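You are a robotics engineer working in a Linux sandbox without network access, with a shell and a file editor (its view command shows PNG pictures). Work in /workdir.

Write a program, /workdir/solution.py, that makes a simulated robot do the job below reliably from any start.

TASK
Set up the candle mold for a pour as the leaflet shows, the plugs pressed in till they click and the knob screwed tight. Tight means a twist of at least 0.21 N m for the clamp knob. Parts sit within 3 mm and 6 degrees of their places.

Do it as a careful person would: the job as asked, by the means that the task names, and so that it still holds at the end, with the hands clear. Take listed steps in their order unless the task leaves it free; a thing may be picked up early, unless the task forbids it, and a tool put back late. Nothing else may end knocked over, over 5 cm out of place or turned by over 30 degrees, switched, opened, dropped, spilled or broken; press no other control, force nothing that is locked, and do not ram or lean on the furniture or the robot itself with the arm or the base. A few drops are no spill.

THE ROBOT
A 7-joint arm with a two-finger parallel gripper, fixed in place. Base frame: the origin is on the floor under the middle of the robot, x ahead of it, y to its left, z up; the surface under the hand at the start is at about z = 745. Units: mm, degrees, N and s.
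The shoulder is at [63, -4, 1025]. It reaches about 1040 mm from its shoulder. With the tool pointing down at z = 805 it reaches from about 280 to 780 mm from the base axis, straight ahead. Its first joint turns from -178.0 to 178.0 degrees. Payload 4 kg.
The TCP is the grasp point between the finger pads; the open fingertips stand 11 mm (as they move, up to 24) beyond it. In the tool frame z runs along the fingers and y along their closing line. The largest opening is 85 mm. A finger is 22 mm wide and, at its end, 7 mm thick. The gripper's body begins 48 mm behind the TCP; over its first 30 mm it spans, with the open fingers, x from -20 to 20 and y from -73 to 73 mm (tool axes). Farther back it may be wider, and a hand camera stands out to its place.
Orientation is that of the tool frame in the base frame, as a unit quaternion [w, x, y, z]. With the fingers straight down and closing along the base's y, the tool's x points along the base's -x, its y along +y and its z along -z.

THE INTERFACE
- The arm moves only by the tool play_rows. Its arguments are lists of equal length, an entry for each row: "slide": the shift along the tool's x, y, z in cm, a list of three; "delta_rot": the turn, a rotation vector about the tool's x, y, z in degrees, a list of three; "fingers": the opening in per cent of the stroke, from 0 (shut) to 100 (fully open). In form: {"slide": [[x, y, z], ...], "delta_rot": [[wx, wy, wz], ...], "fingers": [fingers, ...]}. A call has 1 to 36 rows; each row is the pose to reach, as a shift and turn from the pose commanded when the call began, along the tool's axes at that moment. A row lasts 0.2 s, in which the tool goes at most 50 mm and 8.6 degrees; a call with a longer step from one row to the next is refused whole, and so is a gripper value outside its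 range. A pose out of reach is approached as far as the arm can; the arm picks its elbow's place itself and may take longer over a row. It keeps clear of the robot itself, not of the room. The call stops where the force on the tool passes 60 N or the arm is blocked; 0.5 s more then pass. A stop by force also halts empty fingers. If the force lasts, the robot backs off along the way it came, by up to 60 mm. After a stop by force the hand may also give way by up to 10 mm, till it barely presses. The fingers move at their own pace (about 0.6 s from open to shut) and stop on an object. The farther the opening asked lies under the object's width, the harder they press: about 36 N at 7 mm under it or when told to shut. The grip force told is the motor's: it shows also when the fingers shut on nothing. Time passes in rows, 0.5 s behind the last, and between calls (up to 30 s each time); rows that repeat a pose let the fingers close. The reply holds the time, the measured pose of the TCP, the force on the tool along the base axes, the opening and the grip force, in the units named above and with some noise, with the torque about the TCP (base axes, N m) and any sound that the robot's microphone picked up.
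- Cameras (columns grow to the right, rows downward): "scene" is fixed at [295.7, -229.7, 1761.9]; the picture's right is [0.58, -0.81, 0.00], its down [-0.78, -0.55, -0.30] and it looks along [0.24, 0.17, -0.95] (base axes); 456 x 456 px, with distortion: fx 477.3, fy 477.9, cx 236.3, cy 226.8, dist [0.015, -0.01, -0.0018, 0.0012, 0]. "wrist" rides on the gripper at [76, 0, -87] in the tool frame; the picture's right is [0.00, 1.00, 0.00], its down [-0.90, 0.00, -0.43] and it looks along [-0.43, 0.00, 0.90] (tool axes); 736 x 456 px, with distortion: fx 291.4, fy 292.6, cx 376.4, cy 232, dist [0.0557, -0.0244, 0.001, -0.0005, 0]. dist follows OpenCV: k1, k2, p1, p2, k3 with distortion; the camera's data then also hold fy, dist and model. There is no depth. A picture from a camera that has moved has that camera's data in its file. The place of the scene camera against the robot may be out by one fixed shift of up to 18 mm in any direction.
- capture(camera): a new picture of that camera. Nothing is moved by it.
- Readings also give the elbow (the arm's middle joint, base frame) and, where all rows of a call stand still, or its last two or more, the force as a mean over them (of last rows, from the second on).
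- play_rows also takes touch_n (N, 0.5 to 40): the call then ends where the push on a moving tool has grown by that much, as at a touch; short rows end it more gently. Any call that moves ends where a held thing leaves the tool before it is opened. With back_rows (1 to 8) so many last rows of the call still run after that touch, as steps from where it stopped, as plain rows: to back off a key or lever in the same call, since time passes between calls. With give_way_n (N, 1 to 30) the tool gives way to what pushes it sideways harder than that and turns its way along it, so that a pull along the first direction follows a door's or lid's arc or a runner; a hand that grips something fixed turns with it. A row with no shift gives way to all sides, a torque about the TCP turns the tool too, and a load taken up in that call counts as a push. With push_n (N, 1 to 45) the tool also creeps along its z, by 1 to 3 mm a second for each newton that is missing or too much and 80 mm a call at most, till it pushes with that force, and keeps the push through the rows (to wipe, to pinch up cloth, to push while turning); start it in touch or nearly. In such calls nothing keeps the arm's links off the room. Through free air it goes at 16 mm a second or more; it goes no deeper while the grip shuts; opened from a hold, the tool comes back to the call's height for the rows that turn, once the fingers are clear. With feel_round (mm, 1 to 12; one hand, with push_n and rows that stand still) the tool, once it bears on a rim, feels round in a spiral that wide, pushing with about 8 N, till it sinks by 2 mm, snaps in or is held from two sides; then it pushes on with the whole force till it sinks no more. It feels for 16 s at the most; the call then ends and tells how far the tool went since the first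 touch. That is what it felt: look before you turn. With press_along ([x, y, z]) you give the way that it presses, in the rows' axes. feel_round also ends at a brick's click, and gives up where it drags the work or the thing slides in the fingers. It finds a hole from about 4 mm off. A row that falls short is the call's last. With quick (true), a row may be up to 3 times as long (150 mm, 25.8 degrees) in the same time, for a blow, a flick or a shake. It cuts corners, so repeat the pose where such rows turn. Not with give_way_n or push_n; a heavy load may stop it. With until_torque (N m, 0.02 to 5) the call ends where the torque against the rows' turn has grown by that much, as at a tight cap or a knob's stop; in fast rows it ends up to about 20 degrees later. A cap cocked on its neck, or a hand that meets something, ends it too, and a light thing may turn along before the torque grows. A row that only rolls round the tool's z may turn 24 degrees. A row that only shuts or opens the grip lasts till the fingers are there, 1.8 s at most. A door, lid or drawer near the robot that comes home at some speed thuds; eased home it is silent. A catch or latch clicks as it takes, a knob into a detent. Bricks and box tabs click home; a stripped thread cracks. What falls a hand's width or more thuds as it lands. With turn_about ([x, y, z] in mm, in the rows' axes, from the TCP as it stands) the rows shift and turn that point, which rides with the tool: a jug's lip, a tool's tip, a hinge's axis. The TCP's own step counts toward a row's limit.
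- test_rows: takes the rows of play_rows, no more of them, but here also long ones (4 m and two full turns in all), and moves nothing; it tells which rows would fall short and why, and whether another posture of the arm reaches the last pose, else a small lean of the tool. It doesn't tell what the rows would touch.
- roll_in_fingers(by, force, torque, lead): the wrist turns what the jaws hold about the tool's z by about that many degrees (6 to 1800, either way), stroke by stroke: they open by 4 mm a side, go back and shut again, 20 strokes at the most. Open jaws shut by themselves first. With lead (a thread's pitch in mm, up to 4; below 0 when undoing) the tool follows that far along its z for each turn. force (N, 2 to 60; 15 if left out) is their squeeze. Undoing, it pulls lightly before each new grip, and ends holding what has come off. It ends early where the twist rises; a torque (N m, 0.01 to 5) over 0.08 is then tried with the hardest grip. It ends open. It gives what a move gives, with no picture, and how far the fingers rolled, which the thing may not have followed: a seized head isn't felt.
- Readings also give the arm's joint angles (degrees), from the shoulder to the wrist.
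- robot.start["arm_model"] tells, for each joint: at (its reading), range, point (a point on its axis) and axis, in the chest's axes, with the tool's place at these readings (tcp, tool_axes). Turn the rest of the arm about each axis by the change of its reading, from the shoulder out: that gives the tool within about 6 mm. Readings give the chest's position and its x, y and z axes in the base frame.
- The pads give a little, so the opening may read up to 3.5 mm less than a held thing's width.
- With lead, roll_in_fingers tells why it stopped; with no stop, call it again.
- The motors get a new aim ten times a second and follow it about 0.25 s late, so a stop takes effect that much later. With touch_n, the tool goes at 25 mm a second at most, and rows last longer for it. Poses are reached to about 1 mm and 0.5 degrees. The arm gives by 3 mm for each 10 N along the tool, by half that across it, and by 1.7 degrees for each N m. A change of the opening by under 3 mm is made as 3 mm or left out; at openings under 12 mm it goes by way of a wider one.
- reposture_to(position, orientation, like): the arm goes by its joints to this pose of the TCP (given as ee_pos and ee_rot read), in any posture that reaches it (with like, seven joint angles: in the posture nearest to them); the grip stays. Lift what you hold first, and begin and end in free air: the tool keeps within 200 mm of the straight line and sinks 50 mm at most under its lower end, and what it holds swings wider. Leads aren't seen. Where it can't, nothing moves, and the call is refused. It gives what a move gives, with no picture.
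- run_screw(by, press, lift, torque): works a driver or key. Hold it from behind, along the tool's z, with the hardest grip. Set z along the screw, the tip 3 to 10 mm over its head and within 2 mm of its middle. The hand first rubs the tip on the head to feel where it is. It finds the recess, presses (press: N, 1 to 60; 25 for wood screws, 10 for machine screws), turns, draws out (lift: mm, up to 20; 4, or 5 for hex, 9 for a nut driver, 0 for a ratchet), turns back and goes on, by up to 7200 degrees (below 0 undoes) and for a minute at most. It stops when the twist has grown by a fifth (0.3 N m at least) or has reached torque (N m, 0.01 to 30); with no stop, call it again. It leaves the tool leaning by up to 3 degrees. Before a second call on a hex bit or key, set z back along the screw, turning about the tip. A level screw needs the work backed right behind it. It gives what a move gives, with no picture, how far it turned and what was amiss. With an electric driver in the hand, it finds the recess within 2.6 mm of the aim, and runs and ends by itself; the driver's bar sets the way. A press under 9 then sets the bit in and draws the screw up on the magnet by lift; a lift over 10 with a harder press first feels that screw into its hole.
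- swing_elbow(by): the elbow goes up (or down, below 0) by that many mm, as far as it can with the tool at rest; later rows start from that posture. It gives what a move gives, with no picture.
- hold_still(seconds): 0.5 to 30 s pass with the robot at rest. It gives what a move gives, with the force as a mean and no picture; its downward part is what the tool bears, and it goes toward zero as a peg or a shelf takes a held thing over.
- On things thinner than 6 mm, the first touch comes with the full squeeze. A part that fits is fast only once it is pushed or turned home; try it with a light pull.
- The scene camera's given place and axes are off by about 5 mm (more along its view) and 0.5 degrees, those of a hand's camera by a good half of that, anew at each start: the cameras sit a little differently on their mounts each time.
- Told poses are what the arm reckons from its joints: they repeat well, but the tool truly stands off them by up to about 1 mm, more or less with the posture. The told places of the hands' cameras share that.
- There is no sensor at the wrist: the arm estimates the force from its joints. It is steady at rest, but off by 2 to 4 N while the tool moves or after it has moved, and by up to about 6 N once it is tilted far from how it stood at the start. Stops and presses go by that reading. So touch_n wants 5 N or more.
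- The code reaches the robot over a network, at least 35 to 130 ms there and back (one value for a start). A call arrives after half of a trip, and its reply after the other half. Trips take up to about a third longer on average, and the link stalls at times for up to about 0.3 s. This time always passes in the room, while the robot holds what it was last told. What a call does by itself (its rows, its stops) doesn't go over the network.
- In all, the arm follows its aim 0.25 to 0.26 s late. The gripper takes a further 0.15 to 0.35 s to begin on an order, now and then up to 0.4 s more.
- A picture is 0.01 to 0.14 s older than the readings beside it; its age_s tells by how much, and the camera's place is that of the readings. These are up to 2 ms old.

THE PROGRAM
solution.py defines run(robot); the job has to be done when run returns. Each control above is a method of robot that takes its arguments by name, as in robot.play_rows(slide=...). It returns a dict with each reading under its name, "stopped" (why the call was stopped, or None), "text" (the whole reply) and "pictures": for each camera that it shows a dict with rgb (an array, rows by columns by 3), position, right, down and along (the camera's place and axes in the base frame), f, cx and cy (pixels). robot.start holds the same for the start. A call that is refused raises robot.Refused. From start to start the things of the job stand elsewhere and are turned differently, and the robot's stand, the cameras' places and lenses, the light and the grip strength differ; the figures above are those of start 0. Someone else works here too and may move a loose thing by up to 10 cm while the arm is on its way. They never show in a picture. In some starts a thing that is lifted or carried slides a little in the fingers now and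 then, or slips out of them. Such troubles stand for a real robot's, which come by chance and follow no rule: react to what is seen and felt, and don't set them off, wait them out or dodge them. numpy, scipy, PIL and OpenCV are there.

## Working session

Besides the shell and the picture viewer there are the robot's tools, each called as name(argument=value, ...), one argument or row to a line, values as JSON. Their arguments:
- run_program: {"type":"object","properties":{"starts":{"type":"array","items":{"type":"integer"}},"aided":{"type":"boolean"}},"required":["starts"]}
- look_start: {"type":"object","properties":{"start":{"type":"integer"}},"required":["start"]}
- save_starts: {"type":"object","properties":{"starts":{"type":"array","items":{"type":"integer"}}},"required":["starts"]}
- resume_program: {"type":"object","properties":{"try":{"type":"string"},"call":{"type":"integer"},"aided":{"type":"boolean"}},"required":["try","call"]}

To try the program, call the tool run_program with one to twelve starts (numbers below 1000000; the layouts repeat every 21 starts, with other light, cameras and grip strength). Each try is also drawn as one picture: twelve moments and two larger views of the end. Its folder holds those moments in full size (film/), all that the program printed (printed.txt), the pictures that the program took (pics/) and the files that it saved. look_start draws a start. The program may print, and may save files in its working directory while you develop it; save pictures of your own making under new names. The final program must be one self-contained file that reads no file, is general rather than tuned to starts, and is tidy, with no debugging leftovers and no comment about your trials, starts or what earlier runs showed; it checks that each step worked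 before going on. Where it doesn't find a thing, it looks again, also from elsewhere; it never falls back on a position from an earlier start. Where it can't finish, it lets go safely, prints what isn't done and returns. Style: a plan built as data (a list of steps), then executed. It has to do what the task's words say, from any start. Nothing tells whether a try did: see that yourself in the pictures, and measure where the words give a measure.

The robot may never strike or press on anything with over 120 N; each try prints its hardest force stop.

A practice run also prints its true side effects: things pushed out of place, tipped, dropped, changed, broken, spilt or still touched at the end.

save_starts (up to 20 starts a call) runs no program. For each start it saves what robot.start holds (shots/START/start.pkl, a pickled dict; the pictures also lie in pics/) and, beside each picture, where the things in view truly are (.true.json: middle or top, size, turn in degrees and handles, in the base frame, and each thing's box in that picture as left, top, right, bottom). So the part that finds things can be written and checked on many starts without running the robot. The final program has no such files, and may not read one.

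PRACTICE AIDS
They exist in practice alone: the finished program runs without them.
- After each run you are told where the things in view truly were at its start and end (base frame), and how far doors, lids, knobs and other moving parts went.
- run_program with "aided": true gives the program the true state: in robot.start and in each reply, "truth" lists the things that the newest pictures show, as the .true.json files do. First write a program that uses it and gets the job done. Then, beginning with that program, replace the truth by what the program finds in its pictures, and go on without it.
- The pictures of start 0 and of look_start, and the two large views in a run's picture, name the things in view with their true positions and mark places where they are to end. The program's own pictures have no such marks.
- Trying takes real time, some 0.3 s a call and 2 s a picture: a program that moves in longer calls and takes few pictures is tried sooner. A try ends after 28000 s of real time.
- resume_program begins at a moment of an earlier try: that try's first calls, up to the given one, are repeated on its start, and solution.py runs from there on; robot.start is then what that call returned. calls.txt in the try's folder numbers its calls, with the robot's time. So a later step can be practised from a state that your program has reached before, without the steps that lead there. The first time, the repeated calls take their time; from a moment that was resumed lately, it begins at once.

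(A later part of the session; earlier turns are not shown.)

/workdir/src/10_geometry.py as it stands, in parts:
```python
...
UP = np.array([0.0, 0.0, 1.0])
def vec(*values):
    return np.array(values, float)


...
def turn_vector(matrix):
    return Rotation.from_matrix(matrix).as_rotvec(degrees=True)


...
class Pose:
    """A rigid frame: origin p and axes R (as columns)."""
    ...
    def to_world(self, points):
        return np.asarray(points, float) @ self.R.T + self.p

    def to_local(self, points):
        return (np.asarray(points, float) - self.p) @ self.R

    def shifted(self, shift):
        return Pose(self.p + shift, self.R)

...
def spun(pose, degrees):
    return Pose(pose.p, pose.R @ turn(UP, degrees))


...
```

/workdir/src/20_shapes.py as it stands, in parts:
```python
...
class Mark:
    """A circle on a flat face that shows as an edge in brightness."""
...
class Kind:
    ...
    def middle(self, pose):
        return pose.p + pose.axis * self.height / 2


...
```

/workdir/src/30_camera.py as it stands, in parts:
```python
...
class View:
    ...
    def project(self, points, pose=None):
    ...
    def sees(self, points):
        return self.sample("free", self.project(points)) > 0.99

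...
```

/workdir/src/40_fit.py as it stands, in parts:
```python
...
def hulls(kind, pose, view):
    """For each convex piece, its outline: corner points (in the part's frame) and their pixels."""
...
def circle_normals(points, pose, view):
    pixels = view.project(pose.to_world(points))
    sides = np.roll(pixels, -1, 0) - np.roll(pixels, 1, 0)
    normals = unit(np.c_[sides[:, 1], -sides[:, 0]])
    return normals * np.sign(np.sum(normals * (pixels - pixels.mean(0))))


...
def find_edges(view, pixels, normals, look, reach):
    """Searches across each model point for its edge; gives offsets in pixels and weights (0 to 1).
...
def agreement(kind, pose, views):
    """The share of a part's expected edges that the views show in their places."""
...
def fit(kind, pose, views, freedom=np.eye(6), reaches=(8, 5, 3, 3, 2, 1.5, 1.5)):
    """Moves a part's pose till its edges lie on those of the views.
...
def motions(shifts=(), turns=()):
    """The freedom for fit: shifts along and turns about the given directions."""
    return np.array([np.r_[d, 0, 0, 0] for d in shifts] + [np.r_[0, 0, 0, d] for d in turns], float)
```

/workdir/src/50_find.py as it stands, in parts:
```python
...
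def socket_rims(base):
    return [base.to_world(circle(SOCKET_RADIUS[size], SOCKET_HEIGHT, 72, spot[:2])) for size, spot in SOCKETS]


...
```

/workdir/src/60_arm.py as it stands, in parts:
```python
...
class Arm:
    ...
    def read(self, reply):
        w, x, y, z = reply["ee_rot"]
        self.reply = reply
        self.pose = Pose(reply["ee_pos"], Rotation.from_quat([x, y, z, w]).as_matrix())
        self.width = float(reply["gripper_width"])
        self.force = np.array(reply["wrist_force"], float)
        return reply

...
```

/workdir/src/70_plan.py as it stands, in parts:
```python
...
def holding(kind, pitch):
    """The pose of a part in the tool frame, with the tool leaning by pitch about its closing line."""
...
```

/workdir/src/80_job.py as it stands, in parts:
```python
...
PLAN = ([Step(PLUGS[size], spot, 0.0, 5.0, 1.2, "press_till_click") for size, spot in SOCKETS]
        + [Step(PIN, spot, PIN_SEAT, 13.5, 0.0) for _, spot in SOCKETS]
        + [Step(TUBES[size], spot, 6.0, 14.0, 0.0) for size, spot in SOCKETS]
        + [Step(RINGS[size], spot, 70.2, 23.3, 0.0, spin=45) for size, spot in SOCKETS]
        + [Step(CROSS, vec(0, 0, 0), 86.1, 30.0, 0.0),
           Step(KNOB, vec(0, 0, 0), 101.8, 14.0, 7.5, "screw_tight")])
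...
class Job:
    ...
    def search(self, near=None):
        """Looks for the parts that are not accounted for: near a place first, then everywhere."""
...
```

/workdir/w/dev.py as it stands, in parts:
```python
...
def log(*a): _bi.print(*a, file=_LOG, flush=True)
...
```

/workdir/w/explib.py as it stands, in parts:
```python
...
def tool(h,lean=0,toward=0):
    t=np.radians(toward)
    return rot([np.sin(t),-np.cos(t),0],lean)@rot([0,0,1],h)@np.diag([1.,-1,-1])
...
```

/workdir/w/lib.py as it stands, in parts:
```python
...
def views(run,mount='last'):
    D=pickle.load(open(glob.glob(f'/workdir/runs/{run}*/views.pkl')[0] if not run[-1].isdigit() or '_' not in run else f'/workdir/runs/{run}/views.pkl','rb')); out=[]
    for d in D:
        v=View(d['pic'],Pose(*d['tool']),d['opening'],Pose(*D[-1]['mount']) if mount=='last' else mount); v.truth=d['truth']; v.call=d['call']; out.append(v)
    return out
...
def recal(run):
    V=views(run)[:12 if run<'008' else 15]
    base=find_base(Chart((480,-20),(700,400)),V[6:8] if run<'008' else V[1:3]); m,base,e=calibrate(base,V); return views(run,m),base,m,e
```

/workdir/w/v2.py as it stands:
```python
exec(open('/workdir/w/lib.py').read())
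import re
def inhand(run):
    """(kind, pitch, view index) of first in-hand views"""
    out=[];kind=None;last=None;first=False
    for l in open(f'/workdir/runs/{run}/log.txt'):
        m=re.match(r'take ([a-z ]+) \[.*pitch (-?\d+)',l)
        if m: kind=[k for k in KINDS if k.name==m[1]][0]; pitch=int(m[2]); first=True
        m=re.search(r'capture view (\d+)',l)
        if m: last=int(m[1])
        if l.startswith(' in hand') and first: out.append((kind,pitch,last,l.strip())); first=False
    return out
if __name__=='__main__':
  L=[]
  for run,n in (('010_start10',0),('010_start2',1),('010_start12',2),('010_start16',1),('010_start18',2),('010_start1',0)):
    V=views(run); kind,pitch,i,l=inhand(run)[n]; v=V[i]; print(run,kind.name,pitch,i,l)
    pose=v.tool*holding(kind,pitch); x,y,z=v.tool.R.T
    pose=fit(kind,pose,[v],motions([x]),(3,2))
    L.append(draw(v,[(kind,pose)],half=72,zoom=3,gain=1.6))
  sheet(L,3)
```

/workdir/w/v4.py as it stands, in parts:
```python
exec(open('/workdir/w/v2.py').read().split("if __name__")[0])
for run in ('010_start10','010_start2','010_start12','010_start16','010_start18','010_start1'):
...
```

View /workdir/w/m.png

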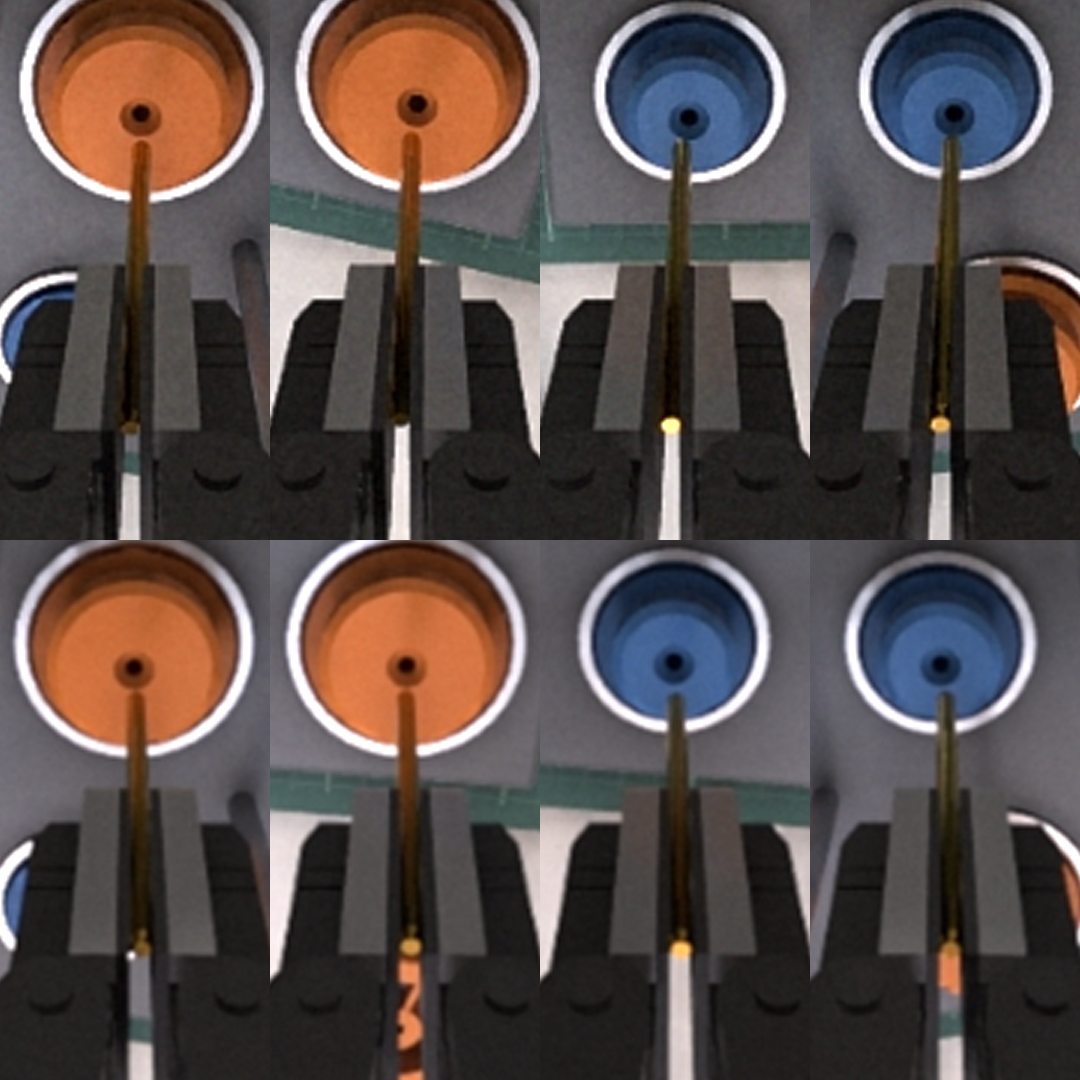

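```bash
cd /workdir && cat > w/k2.py <<'E'
exec(open('/workdir/w/v2.py').read().split("if __name__")[0])
import dataclasses
data=[]
for run in ('010_start10','010_start2','010_start12','010_start16','010_start18','010_start1'):
    V=views(run)
    for kind,pitch,i,l in inhand(run)[:4]:
        if kind.family=='plug':
            v=V[i]; data.append((kind,v,v.tool*Pose(np.zeros(3),np.diag([1,min(1,v.opening/2/kind.grip_radius),1]))*holding(kind,pitch)))
def mk(kind,look,hole,extra=()):
    r=kind.grip_radius
    return dataclasses.replace(kind,marks=[Mark(4.6,20,1,1),Mark(r-2.3,20,1,look)]+([Mark(*hole,1,1)] if hole else []))
def ev(*a):
    S=[];D=[]
    for kind,v,pose in data:
        k=mk(kind,*a); x,y,z=v.tool.R.T
        p=fit(k,pose,[v],motions([x]),(3,2,1.5)); S.append(agreement(k,p,[v]))
        q=fit(k,pose,[v],motions([x,z],[y]),(5,3,2,1.5,1.5)); D.append(np.r_[(v.tool.to_local(k.middle(q))-v.tool.to_local(k.middle(pose)))[[0,2]],turn_vector(q.R@np.linalg.inv(pose.R))@y])
    print(a,np.round([min(S),np.mean(S)],3),np.mean(D,0),np.std(D,0),np.abs(D).max(0))
ev(-1,None); ev('metal',None)
for r in (1.9,2.2):
    for z in (15,15.7,16.4,17): ev('metal',(r,z))
E
python w/k2.py
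cat > w/k3.py <<'E'
exec(open('/workdir/w/lib.py').read())
import re
def share(view,base,things):
    hidden=np.zeros(view.rgb.shape[:2],np.uint8)
    for kind,pose in things:
        for _,pixels in hulls(kind,pose,view): cv2.fillConvexPoly(hidden,np.round(pixels).astype(np.int32),1)
    rims=socket_rims(base); pts=np.vstack(rims); px=view.project(pts)
    normals=np.vstack([circle_normals(rim,Pose(np.zeros(3)),view) for rim in rims])
    u,v=np.clip(np.round(px).astype(int),0,np.array(hidden.shape[::-1])-1).T
    used=view.sees(pts)&(cv2.dilate(hidden,np.ones((3,3),np.uint8))[v,u]==0)
    if not used.any(): return 0,0
    o,w=find_edges(view,px[used],normals[used],'ridge',4)
    return int(used.sum()),round(float(np.mean(w*(abs(o)<1.5))),2)
for run in ('010_start18','010_start1'):
    V,base=recal(run)[:2]; t=open(f'/workdir/runs/{run}/log.txt').read()
    tgt=lambda s,b: spun(Pose(b.to_world(s.spot+UP*s.seat),b.R),s.spin)
    n=0;out=[]
    for seg in t.split('STEP ')[1:]:
        if 'touched' not in seg: continue
        i=int(re.findall(r'capture view (\d+)',seg.split('touched')[0])[-1]); pitch=int(re.search(r'pitch (-?\d+)',seg)[1]); v=V[i]; s=PLAN[n]
        r=[]
        for sh in (vec(0,0,0),vec(3,0,0),vec(0,6,0),vec(30,20,0),vec(-60,40,0)):
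            b=base.shifted(sh); r.append(share(v,b,[(q.kind,tgt(q,b)) for q in PLAN[:n]]+[(s.kind,v.tool*holding(s.kind,pitch))]))
        print(s.kind.name,r[0],[x[1] for x in r[1:]],end=' | '); n+=1
    print()
E
python w/k3.py
```

```text
(-1, None) [0.45 0.64] [0.3  0.12 0.14] [0.77 0.77 0.61] [1.42 1.58 1.69]
('metal', None) [0.37 0.7 ] [ 0.4  -0.04  0.21] [0.79 0.77 0.68] [1.42 1.49 2.07]
('metal', (1.9, 15)) [0.38 0.67] [ 0.4  -0.09  0.19] [0.84 0.79 0.77] [1.45 1.65 2.61]
('metal', (1.9, 15.7)) [0.39 0.67] [ 0.41 -0.09  0.19] [0.83 0.78 0.75] [1.45 1.55 2.48]
('metal', (1.9, 16.4)) [0.42 0.69] [ 0.41 -0.08  0.22] [0.81 0.78 0.69] [1.44 1.46 2.19]
('metal', (1.9, 17)) [0.42 0.71] [ 0.41 -0.06  0.23] [0.79 0.76 0.67] [1.43 1.43 2.01]
('metal', (2.2, 15)) [0.39 0.66] [ 0.4  -0.08  0.19] [0.84 0.79 0.78] [1.44 1.67 2.66]
('metal', (2.2, 15.7)) [0.41 0.67] [ 0.4  -0.09  0.18] [0.84 0.79 0.77] [1.45 1.62 2.63]
('metal', (2.2, 16.4)) [0.44 0.69] [ 0.39 -0.07  0.22] [0.81 0.79 0.69] [1.46 1.52 2.24]
('metal', (2.2, 17)) [0.42 0.71] [ 0.39 -0.03  0.24] [0.78 0.77 0.65] [1.42 1.47 1.96]
wide plug (173, 0.85) [0.15, 0.14, 0.1, 0.04] | wide plug (228, 0.89) [0.11, 0.11, 0.06, 0.06] | slim plug (224, 0.81) [0.18, 0.09, 0.03, 0.09] | slim plug (106, 0.84) [0.28, 0.17, 0.13, 0.08] | pin (126, 0.91) [0.38, 0.08, 0.09, 0.15] | pin (240, 0.86) [0.28, 0.18, 0.06, 0.09] | pin (261, 0.77) [0.31, 0.11, 0.05, 0.09] | pin (150, 1.0) [0.37, 0.21, 0.14, 0.09] | wide tube (252, 0.97) [0.38, 0.15, 0.06, 0.09] | wide tube (229, 0.76) [0.54, 0.15, 0.09, 0.07] | slim tube (174, 0.93) [0.36, 0.11, 0.07, 0.09] | slim tube (121, 1.0) [0.48, 0.13, 0.08, 0.23] | wide ring (97, 1.0) [0.39, 0.19, 0.16, 0.06] | wide ring (124, 0.89) [0.34, 0.21, 0.15, 0.15] | slim ring (131, 0.9) [0.34, 0.16, 0.08, 0.14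] | slim ring (81, 1.0) [0.4, 0.24, 0.15, 0.29] | cross (139, 0.54) [0.41, 0.13, 0.11, 0.13] | knob (99, 0.89) [0.43, 0.16, 0.1, 0.16] | 
wide plug (174, 1.0) [0.21, 0.12, 0.07, 0.02] | wide plug (212, 0.89) [0.15, 0.1, 0.03, 0.05] | slim plug (225, 0.86) [0.18, 0.11, 0.02, 0.07] | slim plug (117, 0.85) [0.34, 0.18, 0.11, 0.14] | pin (136, 0.95) [0.35, 0.09, 0.07, 0.08] | pin (268, 0.82) [0.3, 0.19, 0.04, 0.1] | pin (256, 0.86) [0.3, 0.09, 0.05, 0.1] | pin (144, 1.0) [0.37, 0.21, 0.09, 0.19] | wide tube (251, 0.91) [0.44, 0.14, 0.05, 0.09] | wide tube (201, 0.81) [0.7, 0.17, 0.08, 0.08] | slim tube (167, 0.91) [0.43, 0.11, 0.04, 0.12] | slim tube (112, 1.0) [0.53, 0.11, 0.09, 0.01] | wide ring (84, 1.0) [0.35, 0.11, 0.16, 0.04] | wide ring (151, 0.98) [0.32, 0.15, 0.14, 0.11] | slim ring (129, 0.81) [0.34, 0.12, 0.11, 0.15] | slim ring (87, 0.99) [0.45, 0.1, 0.16, 0.09] | cross (124, 0.69) [0.32, 0.11, 0.09, 0.08] | knob (106, 0.97) [0.44, 0.08, 0.11, 0.12] | 
```

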